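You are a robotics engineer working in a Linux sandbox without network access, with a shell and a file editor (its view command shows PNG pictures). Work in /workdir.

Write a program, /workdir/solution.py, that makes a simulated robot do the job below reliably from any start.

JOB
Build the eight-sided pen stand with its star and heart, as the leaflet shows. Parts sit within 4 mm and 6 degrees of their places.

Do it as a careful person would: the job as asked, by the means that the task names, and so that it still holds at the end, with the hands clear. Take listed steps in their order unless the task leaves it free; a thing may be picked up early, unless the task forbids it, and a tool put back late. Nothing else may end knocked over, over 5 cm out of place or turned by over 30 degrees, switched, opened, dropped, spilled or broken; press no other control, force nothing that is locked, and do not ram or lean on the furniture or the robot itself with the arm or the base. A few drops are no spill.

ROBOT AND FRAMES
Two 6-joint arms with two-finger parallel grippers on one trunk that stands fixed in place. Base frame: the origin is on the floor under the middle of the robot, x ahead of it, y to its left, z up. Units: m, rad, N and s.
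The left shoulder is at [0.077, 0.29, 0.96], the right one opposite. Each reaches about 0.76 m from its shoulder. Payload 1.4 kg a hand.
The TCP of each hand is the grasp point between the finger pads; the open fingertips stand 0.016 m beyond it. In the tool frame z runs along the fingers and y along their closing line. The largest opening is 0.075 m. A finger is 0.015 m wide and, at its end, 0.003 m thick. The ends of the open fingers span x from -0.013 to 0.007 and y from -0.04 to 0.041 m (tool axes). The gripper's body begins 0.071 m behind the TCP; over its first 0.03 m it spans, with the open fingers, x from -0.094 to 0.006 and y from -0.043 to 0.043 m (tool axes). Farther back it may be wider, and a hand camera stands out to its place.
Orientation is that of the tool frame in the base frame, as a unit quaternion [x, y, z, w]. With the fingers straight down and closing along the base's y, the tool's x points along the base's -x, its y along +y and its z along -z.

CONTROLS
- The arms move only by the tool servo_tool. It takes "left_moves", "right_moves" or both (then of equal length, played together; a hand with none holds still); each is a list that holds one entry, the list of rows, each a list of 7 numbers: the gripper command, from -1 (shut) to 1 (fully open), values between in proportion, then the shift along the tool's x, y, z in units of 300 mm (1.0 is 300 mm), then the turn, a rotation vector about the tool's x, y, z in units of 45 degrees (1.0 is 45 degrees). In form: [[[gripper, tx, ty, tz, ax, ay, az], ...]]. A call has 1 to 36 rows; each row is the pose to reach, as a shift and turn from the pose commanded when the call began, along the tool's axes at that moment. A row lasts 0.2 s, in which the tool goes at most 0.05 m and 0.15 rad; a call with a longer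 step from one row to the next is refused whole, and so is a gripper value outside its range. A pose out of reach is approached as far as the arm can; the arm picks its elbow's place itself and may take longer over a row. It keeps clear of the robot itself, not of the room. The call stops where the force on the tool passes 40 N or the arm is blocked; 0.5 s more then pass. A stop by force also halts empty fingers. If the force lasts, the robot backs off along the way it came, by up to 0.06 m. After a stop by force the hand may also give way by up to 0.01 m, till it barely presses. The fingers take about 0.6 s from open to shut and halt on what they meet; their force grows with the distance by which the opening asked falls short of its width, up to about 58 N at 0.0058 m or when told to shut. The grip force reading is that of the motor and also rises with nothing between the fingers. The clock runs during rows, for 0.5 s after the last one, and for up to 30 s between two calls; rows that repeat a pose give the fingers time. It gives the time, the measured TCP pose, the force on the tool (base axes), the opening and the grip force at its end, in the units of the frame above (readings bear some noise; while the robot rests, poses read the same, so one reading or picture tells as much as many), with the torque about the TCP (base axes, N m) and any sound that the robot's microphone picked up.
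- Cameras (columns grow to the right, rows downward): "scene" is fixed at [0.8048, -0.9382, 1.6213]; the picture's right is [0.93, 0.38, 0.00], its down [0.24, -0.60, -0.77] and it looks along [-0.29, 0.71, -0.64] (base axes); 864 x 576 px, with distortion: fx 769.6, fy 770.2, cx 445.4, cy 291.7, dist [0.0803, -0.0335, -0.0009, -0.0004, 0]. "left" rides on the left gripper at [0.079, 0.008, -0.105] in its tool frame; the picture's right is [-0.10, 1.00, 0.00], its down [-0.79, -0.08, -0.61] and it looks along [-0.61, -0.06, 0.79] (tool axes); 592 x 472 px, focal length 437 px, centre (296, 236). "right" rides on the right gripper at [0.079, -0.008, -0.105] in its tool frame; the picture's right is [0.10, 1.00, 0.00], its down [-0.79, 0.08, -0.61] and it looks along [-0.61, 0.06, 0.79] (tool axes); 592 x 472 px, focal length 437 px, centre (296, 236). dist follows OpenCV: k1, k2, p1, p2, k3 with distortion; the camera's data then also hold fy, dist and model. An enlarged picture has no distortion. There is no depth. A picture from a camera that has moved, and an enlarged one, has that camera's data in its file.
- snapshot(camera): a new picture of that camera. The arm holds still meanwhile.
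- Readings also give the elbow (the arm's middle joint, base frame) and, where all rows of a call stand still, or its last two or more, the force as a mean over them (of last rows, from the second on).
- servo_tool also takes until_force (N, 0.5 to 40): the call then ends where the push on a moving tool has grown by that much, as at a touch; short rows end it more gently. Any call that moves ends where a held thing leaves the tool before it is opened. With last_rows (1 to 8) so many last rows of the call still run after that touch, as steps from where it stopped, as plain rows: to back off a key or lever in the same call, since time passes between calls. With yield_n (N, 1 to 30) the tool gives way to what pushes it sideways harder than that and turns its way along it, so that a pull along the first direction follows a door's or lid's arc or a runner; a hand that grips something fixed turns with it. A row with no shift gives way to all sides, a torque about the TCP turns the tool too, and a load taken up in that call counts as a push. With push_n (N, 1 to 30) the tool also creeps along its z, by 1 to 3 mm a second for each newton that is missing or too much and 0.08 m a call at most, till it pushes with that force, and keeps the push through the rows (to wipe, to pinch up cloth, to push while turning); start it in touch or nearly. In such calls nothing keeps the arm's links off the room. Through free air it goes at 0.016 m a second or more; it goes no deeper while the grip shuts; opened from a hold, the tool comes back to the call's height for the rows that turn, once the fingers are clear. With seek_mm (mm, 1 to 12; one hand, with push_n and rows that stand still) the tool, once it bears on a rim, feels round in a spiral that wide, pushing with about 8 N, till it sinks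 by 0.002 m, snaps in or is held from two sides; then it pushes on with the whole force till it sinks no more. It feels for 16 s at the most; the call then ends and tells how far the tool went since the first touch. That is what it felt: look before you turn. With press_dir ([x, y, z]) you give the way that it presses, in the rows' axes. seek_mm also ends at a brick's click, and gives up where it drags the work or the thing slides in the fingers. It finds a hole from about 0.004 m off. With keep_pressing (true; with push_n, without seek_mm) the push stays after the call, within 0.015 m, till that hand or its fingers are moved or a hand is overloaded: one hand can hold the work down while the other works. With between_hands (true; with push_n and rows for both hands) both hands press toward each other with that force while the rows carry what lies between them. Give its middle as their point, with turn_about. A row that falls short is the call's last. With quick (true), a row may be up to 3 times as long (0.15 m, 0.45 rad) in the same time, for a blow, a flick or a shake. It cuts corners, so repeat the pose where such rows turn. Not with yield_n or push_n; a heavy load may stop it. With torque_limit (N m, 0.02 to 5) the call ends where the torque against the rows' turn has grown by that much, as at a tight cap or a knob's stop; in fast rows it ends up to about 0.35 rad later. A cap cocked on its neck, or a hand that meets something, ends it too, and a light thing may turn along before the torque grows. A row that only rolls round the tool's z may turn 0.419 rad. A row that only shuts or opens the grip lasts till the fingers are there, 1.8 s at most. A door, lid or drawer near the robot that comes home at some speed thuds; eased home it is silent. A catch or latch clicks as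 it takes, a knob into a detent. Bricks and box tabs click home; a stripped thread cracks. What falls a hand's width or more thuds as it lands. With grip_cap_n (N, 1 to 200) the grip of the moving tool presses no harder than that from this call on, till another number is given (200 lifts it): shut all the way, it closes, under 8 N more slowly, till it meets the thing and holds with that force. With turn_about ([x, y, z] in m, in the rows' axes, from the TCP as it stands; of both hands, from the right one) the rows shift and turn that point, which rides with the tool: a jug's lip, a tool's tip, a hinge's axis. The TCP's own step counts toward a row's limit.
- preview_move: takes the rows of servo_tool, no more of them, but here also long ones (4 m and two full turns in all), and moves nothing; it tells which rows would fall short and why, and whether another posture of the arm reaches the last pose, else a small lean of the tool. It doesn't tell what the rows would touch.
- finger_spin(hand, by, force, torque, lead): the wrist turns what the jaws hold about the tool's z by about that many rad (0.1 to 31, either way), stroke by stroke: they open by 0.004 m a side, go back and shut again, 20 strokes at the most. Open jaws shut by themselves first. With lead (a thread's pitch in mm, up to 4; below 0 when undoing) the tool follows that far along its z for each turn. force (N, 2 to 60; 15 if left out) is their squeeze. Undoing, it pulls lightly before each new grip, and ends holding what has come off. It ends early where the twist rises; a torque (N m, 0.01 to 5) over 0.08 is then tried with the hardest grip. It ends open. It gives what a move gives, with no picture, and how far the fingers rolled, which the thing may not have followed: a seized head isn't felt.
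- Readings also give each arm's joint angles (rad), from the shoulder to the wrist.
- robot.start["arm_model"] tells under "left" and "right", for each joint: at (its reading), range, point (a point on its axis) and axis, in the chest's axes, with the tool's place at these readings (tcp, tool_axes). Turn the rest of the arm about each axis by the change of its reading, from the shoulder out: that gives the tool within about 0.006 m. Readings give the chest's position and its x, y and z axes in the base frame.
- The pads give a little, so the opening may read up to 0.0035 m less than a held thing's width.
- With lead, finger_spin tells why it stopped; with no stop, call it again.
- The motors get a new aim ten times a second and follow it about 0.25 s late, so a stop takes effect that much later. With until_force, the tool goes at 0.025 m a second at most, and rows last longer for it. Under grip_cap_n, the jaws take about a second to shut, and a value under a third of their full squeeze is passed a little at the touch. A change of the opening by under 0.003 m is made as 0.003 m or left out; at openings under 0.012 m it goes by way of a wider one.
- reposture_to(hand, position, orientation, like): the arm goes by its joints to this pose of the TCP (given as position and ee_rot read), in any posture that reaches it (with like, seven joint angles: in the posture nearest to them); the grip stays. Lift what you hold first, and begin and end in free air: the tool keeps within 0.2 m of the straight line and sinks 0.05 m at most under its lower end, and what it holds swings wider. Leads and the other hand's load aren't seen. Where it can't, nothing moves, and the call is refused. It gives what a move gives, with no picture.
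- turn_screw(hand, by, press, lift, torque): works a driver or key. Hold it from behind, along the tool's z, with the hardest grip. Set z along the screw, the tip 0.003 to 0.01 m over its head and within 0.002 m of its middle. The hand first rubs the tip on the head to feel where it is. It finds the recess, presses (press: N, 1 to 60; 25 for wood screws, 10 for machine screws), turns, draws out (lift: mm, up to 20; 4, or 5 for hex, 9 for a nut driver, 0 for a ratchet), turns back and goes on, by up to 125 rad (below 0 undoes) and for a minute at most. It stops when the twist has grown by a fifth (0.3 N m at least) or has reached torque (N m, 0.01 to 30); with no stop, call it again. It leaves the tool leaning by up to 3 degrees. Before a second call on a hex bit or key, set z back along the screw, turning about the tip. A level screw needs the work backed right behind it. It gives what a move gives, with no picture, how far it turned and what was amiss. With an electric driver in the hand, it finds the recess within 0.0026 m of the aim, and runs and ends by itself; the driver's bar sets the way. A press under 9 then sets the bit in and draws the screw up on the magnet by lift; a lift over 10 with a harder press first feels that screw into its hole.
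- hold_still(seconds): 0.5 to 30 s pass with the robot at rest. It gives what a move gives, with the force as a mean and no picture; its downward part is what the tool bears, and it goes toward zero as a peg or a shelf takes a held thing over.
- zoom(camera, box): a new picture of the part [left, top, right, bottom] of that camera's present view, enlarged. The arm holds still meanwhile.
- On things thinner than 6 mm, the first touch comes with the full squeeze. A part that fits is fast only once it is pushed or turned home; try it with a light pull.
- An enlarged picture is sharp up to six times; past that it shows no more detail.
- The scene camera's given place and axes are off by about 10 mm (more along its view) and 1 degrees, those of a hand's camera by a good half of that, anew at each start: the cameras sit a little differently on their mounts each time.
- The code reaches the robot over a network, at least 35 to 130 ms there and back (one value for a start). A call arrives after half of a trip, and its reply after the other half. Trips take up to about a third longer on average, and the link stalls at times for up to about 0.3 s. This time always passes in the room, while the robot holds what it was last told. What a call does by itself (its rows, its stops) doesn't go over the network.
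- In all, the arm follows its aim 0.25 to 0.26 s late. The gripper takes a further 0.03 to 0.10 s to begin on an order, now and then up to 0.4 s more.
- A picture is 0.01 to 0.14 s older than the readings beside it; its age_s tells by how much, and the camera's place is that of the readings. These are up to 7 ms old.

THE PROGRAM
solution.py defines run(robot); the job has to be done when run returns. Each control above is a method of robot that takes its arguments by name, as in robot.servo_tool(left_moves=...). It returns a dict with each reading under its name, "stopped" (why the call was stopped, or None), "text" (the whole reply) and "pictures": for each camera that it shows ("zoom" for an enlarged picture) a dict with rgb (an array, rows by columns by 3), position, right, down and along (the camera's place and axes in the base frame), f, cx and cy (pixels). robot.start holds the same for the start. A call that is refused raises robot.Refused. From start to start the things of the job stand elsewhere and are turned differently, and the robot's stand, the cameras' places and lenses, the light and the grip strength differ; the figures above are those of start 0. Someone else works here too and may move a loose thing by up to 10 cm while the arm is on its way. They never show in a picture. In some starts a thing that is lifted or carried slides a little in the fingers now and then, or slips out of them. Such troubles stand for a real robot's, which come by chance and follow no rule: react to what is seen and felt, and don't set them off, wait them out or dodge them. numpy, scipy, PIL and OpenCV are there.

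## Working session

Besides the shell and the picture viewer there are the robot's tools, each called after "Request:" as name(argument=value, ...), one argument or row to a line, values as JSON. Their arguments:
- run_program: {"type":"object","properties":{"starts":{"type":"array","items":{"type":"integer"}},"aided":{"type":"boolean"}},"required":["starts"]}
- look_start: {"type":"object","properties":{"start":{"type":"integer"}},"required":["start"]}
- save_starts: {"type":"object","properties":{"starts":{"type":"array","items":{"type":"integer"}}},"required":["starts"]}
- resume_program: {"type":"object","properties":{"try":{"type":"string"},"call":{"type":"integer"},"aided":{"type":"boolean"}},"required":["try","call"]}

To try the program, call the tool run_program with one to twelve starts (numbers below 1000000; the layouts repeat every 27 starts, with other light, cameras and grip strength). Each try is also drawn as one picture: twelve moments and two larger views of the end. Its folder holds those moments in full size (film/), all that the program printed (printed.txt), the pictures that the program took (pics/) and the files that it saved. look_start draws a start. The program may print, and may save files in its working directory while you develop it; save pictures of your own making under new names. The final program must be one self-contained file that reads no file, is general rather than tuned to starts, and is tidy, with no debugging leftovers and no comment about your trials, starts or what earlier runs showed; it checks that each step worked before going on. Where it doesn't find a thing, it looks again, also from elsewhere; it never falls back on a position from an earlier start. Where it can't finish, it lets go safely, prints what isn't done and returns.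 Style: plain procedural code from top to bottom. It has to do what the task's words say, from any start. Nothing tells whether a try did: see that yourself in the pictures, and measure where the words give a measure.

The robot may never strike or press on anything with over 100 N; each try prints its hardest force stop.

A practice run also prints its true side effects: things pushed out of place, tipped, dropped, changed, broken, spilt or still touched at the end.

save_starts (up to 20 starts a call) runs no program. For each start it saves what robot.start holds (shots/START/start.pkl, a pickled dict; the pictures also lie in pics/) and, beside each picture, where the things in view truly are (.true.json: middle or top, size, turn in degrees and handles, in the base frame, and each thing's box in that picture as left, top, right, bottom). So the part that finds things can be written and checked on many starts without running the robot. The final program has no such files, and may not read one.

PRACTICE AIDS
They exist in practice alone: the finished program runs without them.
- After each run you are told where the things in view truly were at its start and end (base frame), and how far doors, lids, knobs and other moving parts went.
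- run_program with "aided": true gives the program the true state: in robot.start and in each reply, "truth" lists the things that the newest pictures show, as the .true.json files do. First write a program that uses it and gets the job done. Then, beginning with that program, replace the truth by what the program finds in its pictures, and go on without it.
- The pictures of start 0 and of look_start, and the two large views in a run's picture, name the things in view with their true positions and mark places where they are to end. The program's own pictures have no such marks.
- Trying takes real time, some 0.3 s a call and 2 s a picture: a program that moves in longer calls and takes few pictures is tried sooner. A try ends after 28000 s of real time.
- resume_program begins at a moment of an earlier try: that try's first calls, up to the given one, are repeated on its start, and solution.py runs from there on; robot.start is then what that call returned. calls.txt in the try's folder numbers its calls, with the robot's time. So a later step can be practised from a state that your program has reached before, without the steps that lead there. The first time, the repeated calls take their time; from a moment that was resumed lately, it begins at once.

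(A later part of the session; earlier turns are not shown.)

```bash
cd /workdir && cat src/i_handle.py src/j_base.py
```

```text
# ---------------------------------------------------------------- taking hold, measuring what is held, letting go

PAD = np.array([-4.5, 0, 5.5]) * MM
# For each kind of thing: the opening to come down with, its width between the fingers (mm), and the squeeze (N).
GRIPS = dict(liner=(75, 56, 8), rim=(34, 13.5, 30), plain=(26, 3, 200), green=(26, 3, 200), star=(26, 4, 200), heart=(26, 4, 200))
# For each part that goes into a hole: how high it is gripped, half its foot's width (mm), its lean on entering
# (degrees, forward and sideways), and the opening to let go with (mm).
STICKS = dict(plain=(108, 9.75, 5, 4.5, 14), green=(108, 9.75, 5, 7, 14),
              star=(112, 4.75, -10, 2, 26), heart=(66, 4.75, -10, 2, 22))


def pad_pose(point, heading, tilt):
    """As hand_pose, with the middle of the finger pads at the point."""
    return hand_pose(point, heading, tilt) @ pose(-PAD)


def load_pose(hand):
    return tool(hand) @ job.arms[hand].hold


def tool_for(hand, frame):
    """The tool pose that gives the load this pose."""
    return frame @ inv(job.arms[hand].hold)


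def facing(hand, name, hold, spot):
    """The spot, turned as far as the thing's symmetry allows so that the hand points away from its shoulder."""
    period = PERIOD[job.kinds[name]]
    return spot @ turn(z=period * round(wrap(bearing(hand, spot[:3, 3]) - heading_of(spot @ inv(hold))) / period))


def upright(name):
    return about(2, yaw_of(job.poses[name]), job.poses[name][:3, 3])


def as_taken(name, grasp):
    """The pose that a thing takes when the fingers close on it: upright, and the rim with a wall flat between them."""
    pad = pose(carry(grasp, PAD))
    skew = wrap(heading_of(grasp) - yaw_of(job.poses[name]), 45 * DEG) if name == "rim" else 0
    return pad @ turn(z=skew) @ inv(pad) @ upright(name)


def wobble():
    """Poses of the rim, from the level of the staves' tops, that draw in the staves that lean out.

    Its low side goes round, coming down outside each stave and rising again farther in.
    """
    return [shift(6 * MM * np.cos(angle), 6 * MM * np.sin(angle)) @ turn(-7 * DEG * np.sin(low), 7 * DEG * np.cos(low))
            for angle in np.arange(0, 570, 15) * DEG for low in [max(angle - 90 * DEG, 0)]]


def grasps_on(hand, name):
    """Tool poses in which to take a part, the best first."""
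    kind, frame = job.kinds[name], upright(name)
    way = bearing(hand, frame[:3, 3])
    if kind == "liner":
        return [pad_pose(carry(frame, (0, 0, 0.056 + 0.0003 * (tilt - 45))), way + swing * DEG, tilt * DEG)
                for tilt in range(45, 71, 5) for swing in (0, 20, -20, 40, -40)]
    if kind == "rim":
        frame = frame @ turn(z=45 * DEG * round(wrap(way - yaw_of(frame)) / (45 * DEG)))
        flats = [frame @ turn(z=swing * DEG) for swing in (0, 45, -45)]
        ways = [(2.3, 0, tilt) for tilt in (45, 50, 55)] + [(-4, skew, 57) for skew in (0, 20, -20)]
        return [pad_pose(carry(flat, np.array([along, side * 33.3, 20]) * MM), yaw_of(flat) + skew * DEG, tilt * DEG)
                for along, skew, tilt in ways for flat in flats for side in (1, -1)]
    return [pad_pose(carry(frame, np.array([3, 0, STICKS[kind][0]]) * MM), yaw_of(frame), tilt * DEG) for tilt in range(35, 71, 5)]


def choose_grasp(hand, name, spot):
    """The grasp that is best clear and in reach both where the part is and where it is to go; None if there is none."""
    kind = job.kinds[name]
    width, lean = GRIPS[kind][0] * MM, STICKS[kind][2] * DEG if kind in STICKS else 0
    best, best_merit = None, 0
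    for grasp in grasps_on(hand, name):
        hold = inv(grasp) @ as_taken(name, grasp)
        place = facing(hand, name, hold, spot)
        stops = [place, lifted(place, 0.02), lifted(place, 0.035) @ turn(y=lean)]
        swayed = [lifted(place, 0.011) @ sway for sway in wobble()[6:30:3] if name == "rim" and spot[2, 3] > TABLE + 0.1]
        poses = [grasp, lifted(grasp, 0.03)] + [stop @ inv(hold) for stop in stops]
        slack = min(joints_for(hand, frame)[1] for frame in poses + [stop @ inv(hold) for stop in swayed])
        gap = min(clearances(hand, poses[:2], width, [name]).min(),
                  clearances(hand, poses[2:], width, [name] + (group_of("base") if name in STAVES else [])).min())
        merit = min(slack, 0.012 if name == "rim" else 0.02) + 2 * min(gap, 0.006)
        if slack > 6 * MM and gap > 2 * MM and merit > best_merit + 1 * MM:
            best, best_merit = grasp, merit
    return best


def misses_like(grasp):
    """How many grasps like this one have missed since the last one that held."""
    return sum(np.hypot(*np.divide(gap_between(grasp, missed), (0.02, 15 * DEG))) < 1 for missed in job.misses)


def pinch(hand, name, grasp, wide, width, force):
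    """Comes down on a grasp with the fingers so wide, and shuts them; they have to stop at about this width."""
    support = job.stands_in.get(name, name)
    grip(hand, wide)
    travel(hand, raised(hand, grasp, 0.045, 0.03 if name == "liner" else 0.0))
    settle(hand, lifted(grasp, 0.026))
    if not is_in_place(support):
        raise Stuck(f"the {job.kinds[support]} is not where it was")
    step_through(hand, grasp, pace=0.004)
    if gap_between(tool(hand), grasp)[0] > 3.5 * MM:
        nudge(hand, grasp)
    job.misses.append(grasp)
    if abs(grip(hand, 0, force, 4 if force > 10 else 8) - width) > max(2 * MM, 0.2 * width):
        raise Stuck(f"the {hand} hand missed the {job.kinds[name]} part")
    job.misses.clear()


def pick(hand, names, spot):
    """Lifts one of these parts, held so that it can be put at the spot."""
    arm = job.arms[hand]
    if arm.load:
        return
    locate(job.stands_in.get(names[0], names[0]))
    for name in names:
        grasp = choose_grasp(hand, name, spot)
        if grasp is not None:
            break
    else:
        raise Stuck(f"the {hand} hand cannot reach the {job.kinds[names[0]]} part")
    wide, width, force = GRIPS[job.kinds[name]]
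    job.holds[name] = inv(grasp) @ as_taken(name, grasp)
    pinch(hand, name, grasp, wide * MM, width * MM, force)
    off_centre = (inv(grasp) @ tool(hand))[1, 3]
    arm.load, arm.hold = name, shift(y=off_centre) @ inv(tool(hand)) @ as_taken(name, grasp)
    job.stands_in.pop(name, None)
    step_through(hand, lifted(grasp, 0.02), raised(hand, grasp, 0.04, 0), pace=0.006)


def stand_views(cameras, points, doubt, others):
    """Views of the base and these points, each matched to the base. The scene camera tells if the base has moved."""
    views = []
    for camera in cameras:
        base = things_of(["base"])
        ring = carry(job.poses["base"], np.c_[circle(0.055, 8), np.full(8, 0.02)])
        view = look(camera, np.vstack([ring, points]), doubt + 6 * MM)
        if camera != "scene":
            if aim_camera(view, base, others, 8 * MM) >= 0.4:
                views.append(view)
        elif not is_hidden(view, base):
            motion, share = fit([view], base, others, reaches_for(2.5 * doubt), LEVEL)
            if share < 0.4:
                raise Stuck("the base is not where it was")
            displace(group_of("base"), motion)
            views.append(view)
    if not views:
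        raise Stuck("the base is not to be seen")
    return views


def measure(hand, name, frame, doubt, spread, pivot):
    """Matches a part near a pose at the base, through the scene camera and that of the other hand. Gives its pose, or None."""
    part = [(job.kinds[name], frame)]
    views = stand_views(["scene", other_hand(hand)], points_of(part), doubt, things_of(standing("base", name)) + part)
    motion, share = best_fit(views, part, things_of(standing(name)), doubt, spread, pivot)
    return motion @ frame if share > 0.45 else None


def measure_load(hand, doubt, needed=True):
    """Measures how the hand holds its load. Gives whether the load was to be seen."""
    arm = job.arms[hand]
    spread = [doubt] * 3 + [doubt / 0.5, doubt / 0.06, doubt / 0.5]
    seen = measure(hand, arm.load, load_pose(hand), doubt, spread, tool(hand) @ pose(PAD))
    if seen is not None:
        arm.hold = inv(tool(hand)) @ seen
    elif needed:
        raise Stuck(f"the {job.kinds[arm.load]} part is not where the {hand} hand should hold it")
    return seen is not None


def let_go(hand, width, place):
    """Opens the fingers, rises, and notes the load's place."""
    arm = job.arms[hand]
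    here = tool(hand)
    job.poses[arm.load], arm.load = place, None
    grip(hand, width)
    step_through(hand, lifted(here, 0.02), raised(hand, here, 0.05, 0), pace=0.006)


# ---------------------------------------------------------------- sliding and turning the base
# The left hand sets staves whose faces lie along its arm, so the base is turned for each pair of pockets.
# A turn of the base is told by the direction of its block, counted from the left arm's direction.

PLATE = prism(box(-104, 52, -52, 52), 6, 6.1, 0)["points"][:-4:12]
RADIUS = dict(liner=28 * MM, rim=43 * MM)
PLAIN_TURNS, GREEN_TURNS = [0, -90], [-45, -135]


def plate_points(frames):
    return np.vstack([carry(frame, PLATE) for frame in frames])


def work_pose(block, across=None):
    """The base's pose beside the holder for a turn of it."""
    for along in np.arange(0.135, 0.2, 0.005):
        ring = carry(job.poses["holder"], (along, job.across if across is None else across, 0))
        frame = about(2, bearing("left", ring) + (block + 180) * DEG, ring)
        if gaps_to(plate_points([frame]), things_of(["holder"])).min() > 0.01:
            break
    return frame


def work_sweep(across=None):
    return [work_pose(block, across) for block in range(0, -136, -15)]


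def choose_work_place():
    """Picks the place along the holder at which the base has most room to turn."""
    job.across = max(np.arange(-0.08, 0.05, 0.01), key=lambda across: min(
        room_at(plate_points(work_sweep(across))).min(), 0.035) - 0.1 * abs(across + 0.03))
    job.focus = work_pose(-90)[:3, 3]


def loose_parts():
    return [name for name in standing() if name in RADIUS and name not in job.stands_in]


def in_the_way(name, path):
    centre = job.poses[name][None, :3, 3] + 6 * MM * UP
    gaps = np.linalg.norm(plate_points(path) - centre, axis=1).reshape(len(path), -1).min(1) - RADIUS[name]
    return gaps.min() < min(0.012, gaps[0] - 2 * MM)


def base_routes(goal):
    """Ways for the base to slide to a goal, turning either way round about some place."""
    start = job.poses["base"]
    swing = wrap(yaw_of(goal) - yaw_of(start))
    first, last = start[:3, 3], goal[:3, 3]
    grid = [carry(job.poses["holder"], (x, y, 0)) for x in np.arange(0.14, 0.33, 0.03) for y in np.arange(-0.11, 0.08, 0.03)]
    for via in [(first + last) / 2, first, last] + grid:
        for angle in (swing, swing - np.copysign(2 * np.pi, swing)):
            for share in (0.5, 0):
                stops = np.array([(*first, 0), (*via, share * angle), (*via, (1 - share) * angle), (*last, angle)])
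                lengths = np.r_[0, np.cumsum(np.linalg.norm(np.diff(stops, axis=0) * (1, 1, 1, 0.1), axis=1) + 1e-6)]
                marks = np.linspace(0, lengths[-1], int(lengths[-1] / 0.008) + 3)
                rows = np.array([np.interp(marks, lengths, column) for column in stops.T]).T
                yield lengths[-1], [about(2, yaw_of(start) + row[3], row[:3]) for row in rows]


def plan_slide(goal):
    """The base's poses on the shortest way that is clear of the holder and the table's limits, and of loose parts if it can."""
    def cost(route):
        length, path = route
        points = plate_points(path)
        gaps = np.minimum(room_at(points) - 5 * MM, gaps_to(points, things_of(["holder"]))).reshape(len(path), -1).min(1)
        farthest = max(np.hypot(*(frame[:3, 3] - shoulder("right"))[:2]) for frame in path[1:])
        return (length + 60 * max(min(0.008, gaps[0]) - gaps.min(), 0) + 20 * max(farthest - 0.69, 0)
                + 0.3 * sum(in_the_way(name, path) for name in loose_parts()))
    return min(base_routes(goal), key=cost)[1]


def set_aside(name, path):
    """Puts a loose part on a free spot, away from these poses of the base and from the hand that slides it."""
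    arm = job.arms["right"]

    def ways_onto(spot):
        ahead = facing("right", name, arm.hold, spot)
        goals = [tool_for("right", ahead @ turn(z=swing * DEG)) for swing in (0, 45, -45, 90, -90, 110, -110)]
        return [goal for goal in goals if is_free("right", goal, name)]

    def suits(spot):
        return ways_onto(spot) if arm.load else choose_grasp("right", name, spot) is not None

    spots = np.array([(x, y, TABLE) for x in np.arange(0.2, 0.8, 0.015) for y in np.arange(-0.55, 0.3, 0.015)])
    obstacles = [("base", frame) for frame in path[::2]] + things_of(standing(name))
    distance = np.linalg.norm((spots - shoulder("right"))[:, :2], axis=1)
    margins = [room_at(spots) - RADIUS[name], gaps_to(spots + 6 * MM * UP, obstacles) - RADIUS[name] - 0.01,
               0.69 - distance, distance - 0.42, carry(inv(job.poses["holder"]), spots)[:, 0]]
    if name == "liner":
        wrists = [frame[:3, 3] - 0.11 * turn(z=bearing("right", frame[:3, 3]))[:3, 0] for frame in path]
        margins.append(cKDTree(wrists).query(spots)[0] - 0.07)
    margin = np.min(margins, 0)
    way = np.linalg.norm(spots - job.poses[name][:3, 3], axis=1)
    merit = np.minimum(margin, 0.025) - 0.04 * way - 0.1 * np.maximum(distance - 0.62, 0)
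    choices = [pose(spots[k]) for k in np.argsort(-merit) if margin[k] > 0][::3]
    spot = next(filter(suits, choices), None)
    if spot is None:
        raise Stuck(f"there is no place in reach for the {name}")
    pick("right", [name], spot)
    goal = next(iter(ways_onto(spot)), tool_for("right", facing("right", name, arm.hold, spot)))
    travel("right", raised("right", goal, 0.04, 0))
    step_through("right", lifted(goal, 0.02), lifted(goal, -1.5 * MM))
    let_go("right", GRIPS[name][0] * MM, goal @ arm.hold)
    park("right")
    locate(name)


def lies_as(kind):
    """Whether the liner is found as this kind of thing: upright, or tipped."""
    job.kinds["liner"] = kind
    return refit("liner", 0.02) or find("liner")


def stand_up():
    """Makes sure that the loose liner stands. If it has tipped over, it is taken near one end and put on the other."""
    arm = job.arms["right"]
    if lies_as("liner"):
        return
    if not lies_as("tipped"):
        raise Stuck("the liner is not to be seen")
    park("left")
    for roll, tilt, way in product((0, 12, -12, 24, -24), range(55, 24, -5), (0, np.pi)):
        lying = job.poses["liner"] @ turn(z=way)
        grasp = lying @ shift(-0.02, 0, 0.028) @ turn(x=roll * DEG) @ pad_pose((0, 0, 0.003), 0, tilt * DEG)
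        if is_free("right", grasp, "liner"):
            break
    else:
        raise Stuck("the right hand cannot reach the tipped liner")
    wide, width, force = GRIPS["liner"]
    pinch("right", "liner", grasp, wide * MM, width * MM, force)
    job.kinds["liner"], arm.load, arm.hold = "liner", "liner", inv(tool("right")) @ lying @ ON_SIDE
    step_through("right", lifted(grasp, 0.02), raised("right", grasp, 0.05, 0), pace=0.006)
    set_aside("liner", [job.poses["base"]])


def base_grasps():
    """Ways to hold the base: by a stave that stands in it, else by its boss. Each as (thing, tool pose, width, opening, force)."""
    staves = [name for name in group_of("base") if name in STAVES]
    for name in staves:
        frame = job.poses[name]
        for quarter in range(4):
            heading, width = yaw_of(frame) + quarter * 90 * DEG, (0.003, 0.019)[quarter % 2]
            if abs(wrap(heading - bearing("right", frame[:3, 3]))) < 80 * DEG:
                for tilt in (35, 45, 55):
                    yield name, pad_pose(carry(frame, (0, 0, 0.109)), heading, tilt * DEG), width, width + 0.02, 200
    if group_of("base") == ["base"]:
        boss = carry(job.poses["base"], (0, 0, 0.046))
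        for tilt in range(35, 61, 5):
            for swing in sorted(range(-60, 61, 15), key=abs):
                yield "base", pad_pose(boss, bearing("right", boss) + swing * DEG, tilt * DEG), 0.047, FULL_OPENING, 200


def plan_stroke(path):
    """The grasp with which the right hand gets the base farthest along the path, and how many poses that is."""
    best, best_merit = (None, 0), 0
    for choice in base_grasps():
        name, grasp, _, wide, _ = choice
        tools = [frame @ inv(path[0]) @ grasp for frame in path]
        count = next((k for k, frame in enumerate(tools) if not in_reach("right", [frame, lifted(frame, 0.03)])), len(path))
        gap = clearances("right", [grasp], wide, [name])[0]
        if count + 1 <= best_merit or count < 2 or gap < 1 * MM:
            continue
        count = int(np.cumprod(clearances("right", tools[:count], wide, group_of("base")) > 8 * MM).sum())
        merit = (count + min(gap, 0.006) / 0.01) / (1 + 2 * misses_like(grasp))
        if count > 1 and merit > best_merit:
            best, best_merit = (choice, count), merit
    return best


def slide_base(choice, path):
    """Takes hold of the base, slides it along these poses and lets go where it has got to."""
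    name, grasp, width, wide, force = choice
    pinch("right", name, grasp, wide, width, force)
    relative = inv(job.poses["base"]) @ tool("right")
    job.arms["right"].aim = joints("right")
    play("right", [joints_for("right", lifted(frame @ relative, 1.5 * MM))[0] for frame in path + path[-1:]])
    displace(group_of("base"), path[-1] @ inv(job.poses["base"]))
    if name != "base" and refit("base", 0.02):
        step_through("right", job.poses["base"] @ relative)
    here = tool("right")
    grip("right", min(wide, width + 0.014) if name != "base" else wide)
    step_through("right", lifted(here, 0.02), raised("right", here, 0.05, 0), pace=0.006)


def bring_base(block):
    """Gets the base to its place beside the holder, turned as asked, with no loose part where it has to turn."""
    if "liner" in loose_parts() and not job.arms["right"].load:
        stand_up()
    for _ in range(7):
        locate("base")
        goal = work_pose(block)
        far, turned = gap_between(job.poses["base"], goal)
        if far < 0.015 and turned < 7 * DEG:
            return
        park("left")
        for name in loose_parts():
            locate(name)
        path = plan_slide(goal)
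        choice, count = plan_stroke(path)
        blocking = [name for name in loose_parts() if in_the_way(name, path) or (name == "liner" and count < min(len(path), 5))]
        if job.arms["right"].load or blocking:
            set_aside(job.arms["right"].load or blocking[0], path + work_sweep())
        elif choice is None:
            raise Stuck("the right hand gets no hold on the base")
        else:
            slide_base(choice, path[:count])
            park("right")
    raise Stuck("the base does not get to its place")
```

```bash
cd /workdir && cat src/m_build.py src/y_run.py src/h_start.py
```

```text
# ---------------------------------------------------------------- the leaflet's steps

MOUTH, SEAT_DEPTH, RIM_SEAT = 29.6 * MM, 16 * MM, 117 * MM
SLOTS = dict(star=shift(-78 * MM, 24 * MM, MOUTH), heart=shift(-78 * MM, -24 * MM, MOUTH))
SIDE_STEPS = (-0.4, -0.4, -1.4, 0.6, -0.4, -2.4, 1.6, -1.4, 0.6)


def pocket(angle):
    """The mouth of the pocket that lies in this direction (degrees) from the ring's middle, in the base's axes."""
    return turn(z=angle * DEG) @ shift(32.05 * MM, 0, MOUTH) @ turn(z=90 * DEG)


def target(hand, seat):
    """A place on the base, turned to suit the way that the hand holds its load."""
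    arm = job.arms[hand]
    return facing(hand, arm.load, arm.hold, job.poses["base"] @ seat)


def offset_from(hand, seat):
    """Where the load is from a place on the base, in mm."""
    return (inv(target(hand, seat)) @ load_pose(hand))[:3, 3] / MM


def slouch(name, seat):
    """Measures a part that was let go in its seat. Gives its pose, and how far (m) its middle lies from its place."""
    hand = "left" if job.kinds[name] in STICKS else "right"
    spread = [1 * MM, 1 * MM, 2 * MM, 3 * DEG, 3 * DEG, 1 * DEG] if hand == "left" else [4 * MM] * 3 + [3 * DEG] * 3
    seen = measure(hand, name, seat, 6 * MM, spread, seat)
    if seen is None:
        return None, np.inf
    middle = shift(z=middle_of(job.kinds[name]))
    return seen, gap_between(seen @ middle, seat @ middle)[0] + max(lean_of(seen) - 5 * DEG, 0)


def centre_load(hand, seat):
    """Stands the load straight on the floor of its seat. Gives whether it is in that seat."""
    arm = job.arms[hand]
    for number, within_mm in enumerate((1.2, 1.2, 2, 2.5, 2.5)):
        hidden = not measure_load(hand, 2 * MM, needed=False)
        foot = offset_from(hand, seat)
        top = inv(target(hand, seat)) @ load_pose(hand) @ shift(z=carry(inv(arm.hold), PAD)[2])
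        if hidden or number == 4 or np.hypot(*foot[:2]) > 3.5 or (np.hypot(*top[:2, 3]) < within_mm * MM and foot[2] < 1.5):
            return np.hypot(*foot[:2]) <= 3.5 and foot[2] < 8.5
        nudge(hand, tool_for(hand, lifted(target(hand, seat), -0.5 * MM)))


def seat_load(hand, seat, width):
    """Lets go of the load in its seat and makes sure that it stays there. Gives False if it is not in the seat yet.

    An ornament or a rim that sags to one side as the fingers open is taken and straightened again.
    The fingers first follow an ornament that leans along them, so that they get the same hold on it as before.
    """
    arm = job.arms[hand]
    name, hold = arm.load, arm.hold
    for again in (True, True, False):
        if not centre_load(hand, seat):
            return False
        if name not in (*SLOTS, "rim") or not again:
            break
        grip(hand, width)
        place = target(hand, seat)
        seen, far = slouch(name, place)
        if far < 2 * MM:
            break
        if name in SLOTS and seen is not None and abs(rotvec(inv(place) @ seen)[1]) > 1.5 * DEG:
            leaning = place @ turn(y=rotvec(inv(place) @ seen)[1])
            nudge(hand, leaning @ inv(hold))
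            arm.hold = inv(tool(hand)) @ leaning
        grip(hand, 0, GRIPS[name][2])
        measure_load(hand, 8 * MM)
    job.stands_in[name] = "base"
    let_go(hand, width, target(hand, seat))
    seen, far = slouch(name, job.poses[name])
    if seen is None:
        raise Stuck(f"the {job.kinds[name]} part is lost")
    if far > 3.9 * MM:
        job.poses[name] = seen
        raise Stuck(f"the {job.kinds[name]} part sits crooked")
    job.fitted.add(name)
    return True


def stave_outside(rim):
    """Whether one of the staves looks more like standing outside the rim than inside it."""
    views = stand_views(["scene", "left"], points_of([("rim", rim)]), 2 * MM, things_of(standing("base")) + [("rim", rim)])
    top = np.array([(x, 0, z) for x in range(-6, 7, 2) for z in range(100, 111, 2)]) * MM
    inside = [(("plain", "green")[k % 2], job.poses["base"] @ lifted(pocket(45 * k), -SEAT_DEPTH)) for k in range(8)]
    for kind, frame in inside:
        leaning = frame @ turn(x=5 * DEG)
        others = [("rim", rim)] + things_of(["liner"]) + [stave for stave in inside if stave[1] is not frame]
        points = np.r_[carry(frame, top), carry(leaning, top)]
        if sum(gain(view, points, [(kind, leaning)] + others, [(kind, frame)] + others) for view in views) > 0.29:
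            return True
    return False


def lower_onto(seat, free):
    """Lowers the right hand's load onto a seat, from the height (mm) at which it is free of it.

    The rim goes down a little off the middle, so that the fingertip in it passes inside the staves' tops,
    and by other amounts if it lands on them.
    """
    name = job.arms["right"].load
    off_finger = carry(inv(job.arms["right"].hold), PAD) * (-1, -1, 0) * (name == "rim")

    def at(height, sway=np.eye(4)):
        return tool_for("right", lifted(target("right", seat), height * MM) @ sway)

    park("left")
    travel("right", raised("right", at(free), 0.03, 0))
    measure_load("right", 8 * MM)
    for share in (0.1, 0.1, 0.04, 0.1, 0.04, 0.0):
        aside = pose(share * off_finger)
        settle("right", at(free + 9))
        measure_load("right", 3 * MM)
        if np.hypot(*offset_from("right", seat)[:2]) > 2.5:
            continue
        if name == "rim":
            sways = wobble()
            step_through("right", at(free + 7, sways[0]), at(free - 3, sways[0]))
            play("right", [joints_for("right", at(free - 3, sway))[0] for sway in sways])
            step_through("right", at(free - 3, aside), pace=0.002)
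        step_through("right", at(free - 6, aside), pace=0.002)
        if offset_from("right", seat)[2] > free - 2:
            settle("right", at(free - 6, aside), tries=1)
        if offset_from("right", seat)[2] < free - 2:
            step_through("right", at(1, aside), at(-2), pace=0.002)
            measure_load("right", 3 * MM)
            down = offset_from("right", seat)[2] < 3 and not (name == "rim" and stave_outside(load_pose("right")))
            if down and seat_load("right", seat, GRIPS[name][0] * MM):
                return
        step_through("right", lifted(tool("right"), 0.012))
    raise Stuck(f"the {name} does not go down on its seat")


def insert(mouth, way):
    """Puts the foot of the left hand's load into a narrow hole, coming from one side of it (way).

    The part leans, lands with the low corner of its foot in the hole, and is pushed on till the rest follows.
    It leans to that side as well, so that the fingertips pass the tops of its neighbours.
    """
    _, half_width, lean, side_lean, release = STICKS[job.kinds[job.arms["left"].load]]
    signs = np.array([np.sign(lean), way, 1])

    def at(x, y, z, leaning):
        low_corner = half_width * np.sin(leaning * abs(lean) * DEG)
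        return tool_for("left", target("left", mouth) @ pose(signs * (x, y, z + low_corner) * MM)
                        @ turn(-way * np.sqrt(leaning) * side_lean * DEG, leaning * lean * DEG, 0))

    def foot():
        return signs * offset_from("left", mouth)

    park("right")
    travel("left", raised("left", at(-3, 32, 0, 1), 0.026, 0))
    step_through("left", at(-3, 22, 20, 1))
    measure_load("left", 8 * MM)
    for side in SIDE_STEPS:
        step_through("left", at(-3, side + 7, 13, 1), pace=0.005)
        for _ in range(3):
            nudge("left", at(-3, side, 8, 1))
            measure_load("left", 3 * MM, needed=False)
            if abs(foot()[0] + 3) < 2.5 and abs(foot()[1] - side) < 0.8:
                break
        nudge("left", at(-2.5, side, -3, 1))
        for push in (1.5, 4.5, 7.5):
            if foot()[0] < 0.5 and foot()[2] > -3:
                step_through("left", at(push, side, -5, 0.9), pace=0.001)
        if foot()[2] > -3:
            step_through("left", at(1, side, -8, 0.6), pace=0.002)
        if foot()[2] < -2.5:
            step_through("left", at(0, 0, -10, 0.2), at(0, 0, -17, 0))
            if foot()[2] < -6.5 and seat_load("left", lifted(mouth, -SEAT_DEPTH), release * MM):
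                return
            step_through("left", lifted(tool("left"), (2 - foot()[2]) * MM))
        step_through("left", at(-3, side, 10, 1), pace=0.004)
    raise Stuck(f"the {job.kinds[job.arms['left'].load]} part does not go into its hole")


def place_base():
    """Brings the base beside the holder, at the nearer of the two turns for the plain staves."""
    locate("base")
    job.turns = sorted(PLAIN_TURNS, key=lambda block: gap_between(job.poses["base"], work_pose(block))[1]) + GREEN_TURNS
    bring_base(job.turns[0])


def fit_ring(name, block, height, free):
    """Puts the liner or the rim on, by way of a better place on the table if it can't be taken where it is."""
    park("left")
    bring_base(job.turns[block])
    seat = job.poses["base"] @ shift(z=height)
    if not job.arms["right"].load:
        locate(name)
        if choose_grasp("right", name, seat) is None:
            set_aside(name, [job.poses["base"]])
        pick("right", [name], seat)
    lower_onto(shift(z=height), free)
    park("right")


def fit_stave(number):
    """Turns the base so that the next pocket suits the left hand, and sets a stave of that pocket's colour in it."""
    block, outward = job.turns[number // 2], (1, -1)[number % 2]
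    kind = "plain" if block in PLAIN_TURNS else "green"
    mouth = pocket(90 * outward - block - 180)
    bring_base(block)
    names = [name for name in STAVES if job.kinds[name] == kind and name not in job.fitted]
    fetch(names, job.poses["base"] @ lifted(mouth, -SEAT_DEPTH))
    insert(mouth, outward)


def fit_ornament(name):
    locate("base")
    fetch([name], job.poses["base"] @ lifted(SLOTS[name], -SEAT_DEPTH))
    insert(SLOTS[name], -1)


def check_star():
    """Sets the star anew if it was pushed crooked while the heart went in."""
    if "star" in job.fitted:
        park("left")
        locate("base")
        if slouch("star", job.poses["star"])[1] < 3.9 * MM:
            return
        job.fitted.remove("star")
    fit_ornament("star")


STEPS = [("find the parts", survey, ()),
         ("bring the base into reach", place_base, ()),
         ("put on the liner", fit_ring, ("liner", 0, MOUTH, 12)),
         *[(f"set stave {number + 1}", fit_stave, (number,)) for number in range(8)],
         ("put on the rim", fit_ring, ("rim", -1, RIM_SEAT, 11)),
         ("set the star", fit_ornament, ("star",)),
         ("set the heart", fit_ornament, ("heart",)),
         ("make sure that the star still stands straight", check_star, ())]


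def regroup():
    """After a mishap: draws the hands back, and lays down a stick that is held by its edges."""
    for hand, arm in job.arms.items():
        if arm.load and opening(hand) < 0.4 * GRIPS[job.kinds[arm.load]][1] * MM:
            arm.load = None
        if not arm.load and arm.grip == -1:
            grip(hand, min(opening(hand) + 0.02, FULL_OPENING))
    for hand, arm in sorted(job.arms.items(), key=lambda entry: entry[1].load is not None):
        here = tool(hand)
        if here[2, 3] < 0.95:
            step_through(hand, raised(hand, here, 0.025, 0), raised(hand, here, 0.05, 0), pace=0.006)
        park(hand)
    for hand, arm in job.arms.items():
        if arm.load and arm.load not in RADIUS and opening(hand) > 7 * MM:
            lay_down(hand)


def finish():
    """Leaves both hands empty and clear."""
    regroup()
    for hand, arm in job.arms.items():
        if arm.load in RADIUS:
            set_aside(arm.load, [job.poses["base"]])
        elif arm.load:
            lay_down(hand)


def attempt(step, arguments):
    """Does a step, and again after a mishap. Gives whether it is done."""
    for number in range(8):
        try:
            if number:
                regroup()
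            step(*arguments)
            return True
        except (Stuck, job.robot.Refused, ValueError) as trouble:
            print("Trouble:", trouble)
    return False


def run(robot):
    begin(robot)
    not_done = []
    for task, step, arguments in STEPS:
        if not_done or not attempt(step, arguments):
            not_done.append(task)
    if not attempt(finish, ()):
        not_done.append("draw the hands clear")
    print("Not done: " + "; ".join(not_done) if not_done else "The pen stand is built.")


# ---------------------------------------------------------------- getting ready

STAVES = [f"stave {k}" for k in range(8)]


def begin(robot):
    """Sets up what is known of the job: as yet only the cameras and the arms."""
    job.robot, job.reading = robot, robot.start
    job.arms, job.lenses, job.poses, job.kinds, job.stands_in, job.holds = {}, {}, {}, {}, {}, {}
    job.fitted, job.misses = set(), []
    job.focus = np.array([0.55, -0.1, TABLE])
    for camera in ("scene", "left", "right"):
        picture = robot.start["pictures"][camera]
        white = white_of(picture["rgb"])
        view = make_view(picture, white)
        job.lenses[camera] = dict(white=white, f=view["f"], centre=view["centre"], size=view["size"])
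        if camera == "scene":
            job.scene_camera = view["camera"]
        else:
            job.arms[camera] = SimpleNamespace(
                aim=joints(camera), sent=joints(camera), grip=1.0, sag=np.zeros(6), errors=np.zeros(len(ERROR_SPREAD)),
                load=None, hold=None, mount=inv(read_tool(camera)) @ view["camera"], sightings=[], tips=None)


def park(hand):
    """Draws a hand back, out of the other's way, with its camera on the place of the work."""
    arm = job.arms[hand]
    spot = shoulder(hand) + 0.26 * turn(z=-18 * DEG)[:3, 0] + 0.04 * UP
    goal = hand_pose(spot, np.arctan2(*(job.focus - spot)[1::-1]), 15 * DEG)
    if gap_between(tool_at(hand, arm.aim), goal)[0] > 0.02:
        travel(hand, goal)
    if not arm.load and opening(hand) < 0.07:
        grip(hand, FULL_OPENING)


def find_holder():
    """Finds the holder, and by it corrects the scene camera and tells the plain staves from the green ones."""
    names = ["holder", "star", "heart"] + STAVES
    for name, (kind, frame) in zip(names, full_holder(shift(z=TABLE))):
        job.kinds[name], job.poses[name] = kind, frame
    job.stands_in = {name: "holder" for name in names[1:]}
    if not find("holder", [0.02, 0.02, 0.01, 1 * DEG, 1 * DEG, 10 * DEG]):
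        raise Stuck("the holder is not to be seen")
    seen = job.poses["holder"]
    levelling = about(2, yaw_of(seen), (*seen[:2, 3], TABLE)) @ inv(seen)
    job.scene_camera = levelling @ job.scene_camera
    displace(names, levelling)
    view = look("scene", points_of(things_of(names)), 0.01)
    aim_camera(view, things_of(names), [], 0.015)
    job.scene_camera = view["camera"]
    upper_half = np.outer(np.arange(70, 110, 4) * MM, UP)
    greenness = [np.mean(classes_at(view, project(view, carry(job.poses[name], upper_half))) == GREEN) for name in STAVES]
    for rank, k in enumerate(np.argsort(greenness)):
        job.kinds[STAVES[k]] = "plain" if rank < 4 else "green"


def survey():
    """Finds all parts and the free part of the table, then learns each arm's errors."""
    job.poses.clear()
    park("right")
    park("left")
    find_holder()
    for name in ("liner", "base", "rim"):
        job.kinds[name], job.poses[name] = name, shift(z=TABLE)
        if not find(name):
            raise Stuck(f"the {name} is not to be seen")
    job.room = map_table(look("scene"), things_of(standing()))
    choose_work_place()
    for hand in ("left", "right"):
        learn_arm(hand, ["holder", "base", "liner"] + group_of("holder")[1:])
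        park(hand)
```

```bash
cd /workdir && cat src/g_look.py src/g_room.py; ls runs/070_start344 | head -20; cat runs/070_start344/printed.txt | head -30; sed -n 1,12p runs/070_start344/calls.txt
```

```text
# ---------------------------------------------------------------- looking, and learning the arms' errors

FINGERTIPS = np.array([(4.5, -39.5, 16), (4.5, 40.5, 16)]) * MM
CLEAR_RAY = np.array([-np.sin(21 * DEG), 0, np.cos(21 * DEG)])
LEVEL = [0.02, 0.02, 1e-6, 1e-5, 1e-5, 10 * DEG]
KEY_COLOUR = dict(holder=WOOD, base=MAGENTA, rim=MAGENTA, liner=PINK, tipped=PINK, plain=PALE, green=GREEN, star=YELLOW, heart=RED)
PERIOD = dict(holder=2 * np.pi, base=2 * np.pi, rim=45 * DEG, liner=1 * DEG,
              **dict.fromkeys(("tipped", "plain", "green", "star", "heart"), np.pi))


def camera_pose(camera):
    if camera == "scene":
        return job.scene_camera
    arm = job.arms[camera]
    return tool(camera) @ true_mount(arm.mount, arm.errors)


def darken_links(view):
    """Counts the arms' white links in a view as dark, like the rest of the robot. What shows beside them is spared."""
    links = np.zeros_like(view["classes"])
    for point in np.vstack([link_points(hand, joints(hand)) for hand in job.arms]):
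        depth = carry(inv(view["camera"]), point)[2]
        if depth > 0.06:
            cv2.circle(links, project(view, point).astype(int).tolist(), int(0.055 * view["f"] / depth), 1, -1)
    beside_colour = cv2.dilate((view["classes"] > DARK).astype(np.uint8), np.ones((17, 17)))
    view["classes"][links > beside_colour] = DARK


def is_hidden(view, things):
    """Whether the robot covers most of the things."""
    return np.mean(classes_at(view, project(view, points_of(things))) == DARK) > 0.7


def look(camera, points=None, margin=0.0):
    """A view of these points with a margin (m) round them, or of all that the camera sees."""
    whole = dict(job.lenses[camera], camera=camera_pose(camera))
    low, high = np.zeros(2), whole["size"].astype(float)
    if points is not None:
        pixels = np.clip(project(whole, points), low, high)
        pad = 6 + margin * whole["f"] / np.linalg.norm(np.mean(points, 0) - whole["camera"][:3, 3])
        half = high * np.clip(((np.ptp(pixels, axis=0) + 2 * pad) / high).max(), 1 / 6, 1) / 2
        middle = np.clip((pixels.min(0) + pixels.max(0)) / 2, half, high - half)
        low, high = middle - half, middle + half
    reply = call("zoom", camera=camera, box=[int(round(x)) for x in (*low, *high)])
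    view = dict(make_view(reply["pictures"]["zoom"], whole["white"]), camera=camera_pose(camera))
    if camera == "scene" and points is not None:
        darken_links(view)
    return view


def view_pose(hand, target, heading, tilt, distance):
    """A tool pose from which the hand's camera sees the target clear of the fingers."""
    frame = hand_pose(target, heading, tilt)
    return frame @ pose(-job.arms[hand].mount[:3, 3] - distance * CLEAR_RAY)


def calibrate(hand):
    """Fits the arm's errors to where its camera was seen to be, and to where it sees its own fingertips."""
    arm = job.arms[hand]

    def misfits(errors):
        mount = true_mount(arm.mount, errors)
        found = [errors / ERROR_SPREAD]
        for q, camera, point in arm.sightings:
            slip = true_tool(hand, q, errors) @ mount @ inv(camera)
            found += [(carry(slip, point) - point) / MM, rotvec(slip) / (0.4 * DEG)]
        if arm.tips is not None:
            seen = carry(inv(mount), FINGERTIPS)
            found.append((seen[:, :2] / seen[:, 2:] - arm.tips).ravel() / 0.002)
        return np.concatenate(found)

    arm.errors = least_squares(misfits, arm.errors, x_scale=ERROR_SPREAD, loss="soft_l1", f_scale=2.0, max_nfev=8).x


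def find_fingertips(hand, view):
    """Where the open fingers end in the hand's own picture, as directions; None if they don't stand out."""
    own = dict(view, camera=true_mount(job.arms[hand].mount, job.arms[hand].errors))
    _, patches = cv2.connectedComponents((view["classes"] == DARK).astype(np.uint8))
    tips = []
    for tip in FINGERTIPS:
        column, row = project(own, tip + (-10 * MM, 0.2 * tip[1], -40 * MM)).astype(int)
        rows, columns = np.nonzero((patches == patches[row, column]) & (patches > 0))
        near = np.abs(columns - project(own, tip)[0]) < 50
        if not near.any():
            return None
        top = near & (rows <= rows[near].min() + 1)
        tips.append((columns[top].mean(), rows[near].min()))
        if np.ptp(columns[top]) > 12 or np.linalg.norm(tips[-1] - project(own, tip)) > 60:
            return None
    return (np.array(tips) - view["centre"]) / view["f"]


def sight(hand, view, names, doubt):
    """Learns from a hand's view of things whose places are known. Gives whether they matched."""
    things = things_of(names)
    if aim_camera(view, things, things_of(standing(*names)), doubt) < 0.4:
        return False
    points = points_of(things)
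    point = points[within(view, project(view, points))].mean(0)
    arm = job.arms[hand]
    arm.sightings = arm.sightings[:6] + arm.sightings[6:][-12:] + [(joints(hand), view["camera"], point)]
    calibrate(hand)
    return True


def learn_arm(hand, names):
    """Views the things from several sides to learn the arm's errors."""
    arm = job.arms[hand]
    target = np.mean([job.poses[name][:3, 3] for name in names[:2]], 0) + 0.04 * UP
    tips = []
    for swing, tilt, distance in ((0, 10, 0.33), (50, 15, 0.33), (25, 30, 0.36), (-25, 25, 0.36), (-55, 5, 0.33), (0, 25, 0.31)):
        goals = [view_pose(hand, target, bearing(hand, target) + swing * DEG, (tilt + more) * DEG, distance)
                 for more in (0, 10, -10, 20, -20, 30, 40)]
        goals = [goal for goal in goals if joints_for(hand, goal)[1] > 0.01 and clearances(hand, [goal], FULL_OPENING)[0] > 0.045]
        if not goals:
            continue
        travel(hand, goals[0])
        view = look(hand)
        tips += [found for found in [find_fingertips(hand, view)] if found is not None]
        arm.tips = np.median(tips, 0) if tips else None
        sight(hand, view, names, 0.03 if arm.sightings else 0.06)
    if len(arm.sightings) < 3 or arm.tips is None:
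        raise Stuck(f"the {hand} camera does not make out the parts")


def displace(names, motion):
    for name in names:
        job.poses[name] = motion @ job.poses[name]


def refit(name, doubt, spread=LEVEL):
    """Measures a thing on the table, and what stands in it, near its last known place. Gives whether it is there."""
    names = group_of(name)
    things, others = things_of(names), things_of(standing(*names))
    view = look("scene", points_of(things), doubt + 0.01)
    step = slide_level(view, things, others, doubt)[0] if doubt > 4 * MM else np.eye(4)
    things = moved(step, things)
    if name == "base":
        things, others = things[:1], others + things[1:]
    motion, share = fit([view], things, others, reaches_for(min(doubt, 0.015)), spread)
    there = share > (0.7 if job.kinds[name] == "liner" else 0.5) and not is_hidden(view, things)
    if there:
        displace(names, motion @ step)
    return there


def hand_sees(hand, name):
    """Whether a hand's camera shows a thing at its last known place."""
    names = group_of(name)
    view = look(hand, points_of(things_of(names)), 0.02)
    share = aim_camera(view, things_of(names), things_of(standing(*names)), 8 * MM)
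    seen = camera_pose(hand) @ inv(view["camera"]) @ job.poses[name]
    return share > 0.6 and gap_between(seen, job.poses[name])[0] < 8 * MM


def is_in_place(name):
    """Whether a thing is still where it was. If the robot hides it from the scene camera, the hands' cameras tell."""
    before, things = job.poses[name], things_of(group_of(name))
    if refit(name, 0.02):
        return gap_between(before, job.poses[name])[0] <= 5 * MM
    return is_hidden(look("scene", points_of(things), 0.03), things) and any(hand_sees(hand, name) for hand in job.arms)


def outlooks():
    """Gives each camera as it stands, then the left one from above the work, if that hand is free."""
    yield from job.lenses
    target = job.focus + (0.06, 0.03, 0)
    goals = [view_pose("left", target, bearing("left", target), tilt * DEG, 0.35) for tilt in range(0, 41, 5)]
    goals = [goal for goal in goals if in_reach("left", [goal]) and clearances("left", [goal], FULL_OPENING)[0] > 0.045]
    if goals and not job.arms["left"].load:
        travel("left", goals[0])
        yield "left"


def find(name, spread=LEVEL):
    """Searches for a thing, and what stands in it, from one outlook after another. Gives whether it is found."""
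    names, kind = group_of(name), job.kinds[name]
    before = {member: job.poses[member] for member in names}
    for camera in outlooks():
        for guess in search(look(camera), things_of(names), things_of(standing(*names)), KEY_COLOUR[kind], PERIOD[kind])[:3]:
            displace(names, guess)
            if refit(name, 0.015 if camera == "scene" else 0.04, spread):
                return True
            job.poses.update(before)
    return False


def locate(name):
    """Makes sure of where a thing on the table is. If it doesn't show there, the hands first get out of the view."""
    if refit(name, 0.02):
        return
    for hand in job.arms:
        park(hand)
    if not refit(name, 0.02) and not find(name):
        raise Stuck(f"the {name} is not to be seen")


# ---------------------------------------------------------------- the free part of the table

CELL = 4 * MM
MAP_CORNER, MAP_SIZE = np.array([0.0, -0.7]), (275, 300)


def map_table(view, things):
    """For each cell of the table's level, how far it lies from all that is neither bare table nor one of the things."""
    cells = MAP_CORNER + CELL * np.moveaxis(np.indices(MAP_SIZE), 0, -1)
    pixels = project(view, np.dstack([cells, np.full(MAP_SIZE, TABLE)])).astype(np.float32)
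    shade = cv2.GaussianBlur(np.log(view["rgb"] + 0.05), (0, 0), 1.0)
    change = np.sqrt(sum(cv2.Sobel(shade, -1, *way, scale=1 / 8) ** 2 for way in ((1, 0), (0, 1)))).max(2)
    border = cv2.dilate(((change > 0.02) | (view["classes"] != OTHER)).astype(np.uint8), np.ones((3, 3)))
    plain = (cv2.remap(border, pixels[..., 0], pixels[..., 1], cv2.INTER_NEAREST) == 0) & within(view, pixels)
    plain = cv2.morphologyEx(plain.astype(np.uint8), cv2.MORPH_OPEN, np.ones((3, 3)))
    _, patches = cv2.connectedComponents(plain, connectivity=4)
    covered = (trace(view, pixels.reshape(-1, 2), things)[2] >= 0).reshape(MAP_SIZE).astype(np.uint8)
    spanned = np.zeros(MAP_SIZE, np.uint8)
    cv2.fillConvexPoly(spanned, cv2.convexHull(((hull_points(things)[:, :2] - MAP_CORNER) / CELL).astype(np.int32)[:, ::-1].copy()), 1)
    bare = np.isin(patches, patches[(spanned > 0) & (patches > 0)])
    free = cv2.morphologyEx((bare | (covered > 0) | (spanned > 0)).astype(np.uint8), cv2.MORPH_CLOSE, np.ones((7, 7)))
    return cv2.distanceTransform(free, cv2.DIST_L2, 5) * CELL


def room_at(points):
    cells = np.clip(np.rint((np.asarray(points)[..., :2] - MAP_CORNER) / CELL).astype(int), 0, np.array(MAP_SIZE) - 1)
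    return job.room[cells[..., 0], cells[..., 1]]


def clear_of_leaflet(points):
    """Whether the points keep off the leaflet, which leans back from where the free table ends beyond the holder."""
    x, y, z = carry(inv(job.poses["holder"]), points).T
    feet = np.c_[np.maximum(x, 0), y - 0.35 * z, 0 * z]
    return not ((feet[:, 1] > 0.115) & (room_at(carry(job.poses["holder"], feet)) == 0)).any()


def is_free(hand, frame, name):
    """Whether the open hand can come down to this pose without touching anything but the thing named."""
    return (in_reach(hand, [frame, lifted(frame, 0.03)]) and clear_of_leaflet(carry(frame, hand_points(FULL_OPENING)))
            and clearances(hand, [lifted(frame, 0.006), lifted(frame, 0.03)], FULL_OPENING, [name]).min() > 4 * MM)
calls.txt
film
film.png
pics
printed.txt
solution.py
Trouble: the right hand missed the plain part
Trouble: the right arm was stopped: stopped in row 36 (right hand): the arm was blocked (hand on something outside); the commanded pose is now the measured one
Trouble: the right arm was stopped: stopped in row 36 (right hand): the arm was blocked (hand on something outside); the commanded pose is now the measured one
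Trouble: the right arm was stopped: stopped in row 36 (right hand): the arm was blocked (hand on something outside); the commanded pose is now the measured one
Trouble: the right arm was stopped: stopped in row 36 (right hand): the arm was blocked (hand on something outside); the commanded pose is now the measured one
Trouble: the right arm was stopped: stopped in row 36 (right hand): the arm was blocked (hand on something outside); the commanded pose is now the measured one
Trouble: the right arm was stopped: stopped in row 36 (right hand): the arm was blocked (hand on something outside); the commanded pose is now the measured one
Trouble: the right arm was stopped: stopped in row 36 (right hand): the arm was blocked (hand on something outside); the commanded pose is now the measured one
Trouble: the right arm was stopped: stopped in row 36 (right hand): the arm was blocked (hand on something outside); the commanded pose is now the measured one
Not done: put on the rim; set the star; set the heart; make sure that the star still stands straight
1 3.3 s servo_tool
2 6.5 s servo_tool
3 6.5 s zoom
4 22.8 s zoom
5 23.0 s zoom
6 23.2 s zoom
7 23.4 s zoom
8 23.5 s zoom
9 26.3 s zoom
10 26.5 s zoom
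11 26.7 s zoom
12 26.8 s zoom
```

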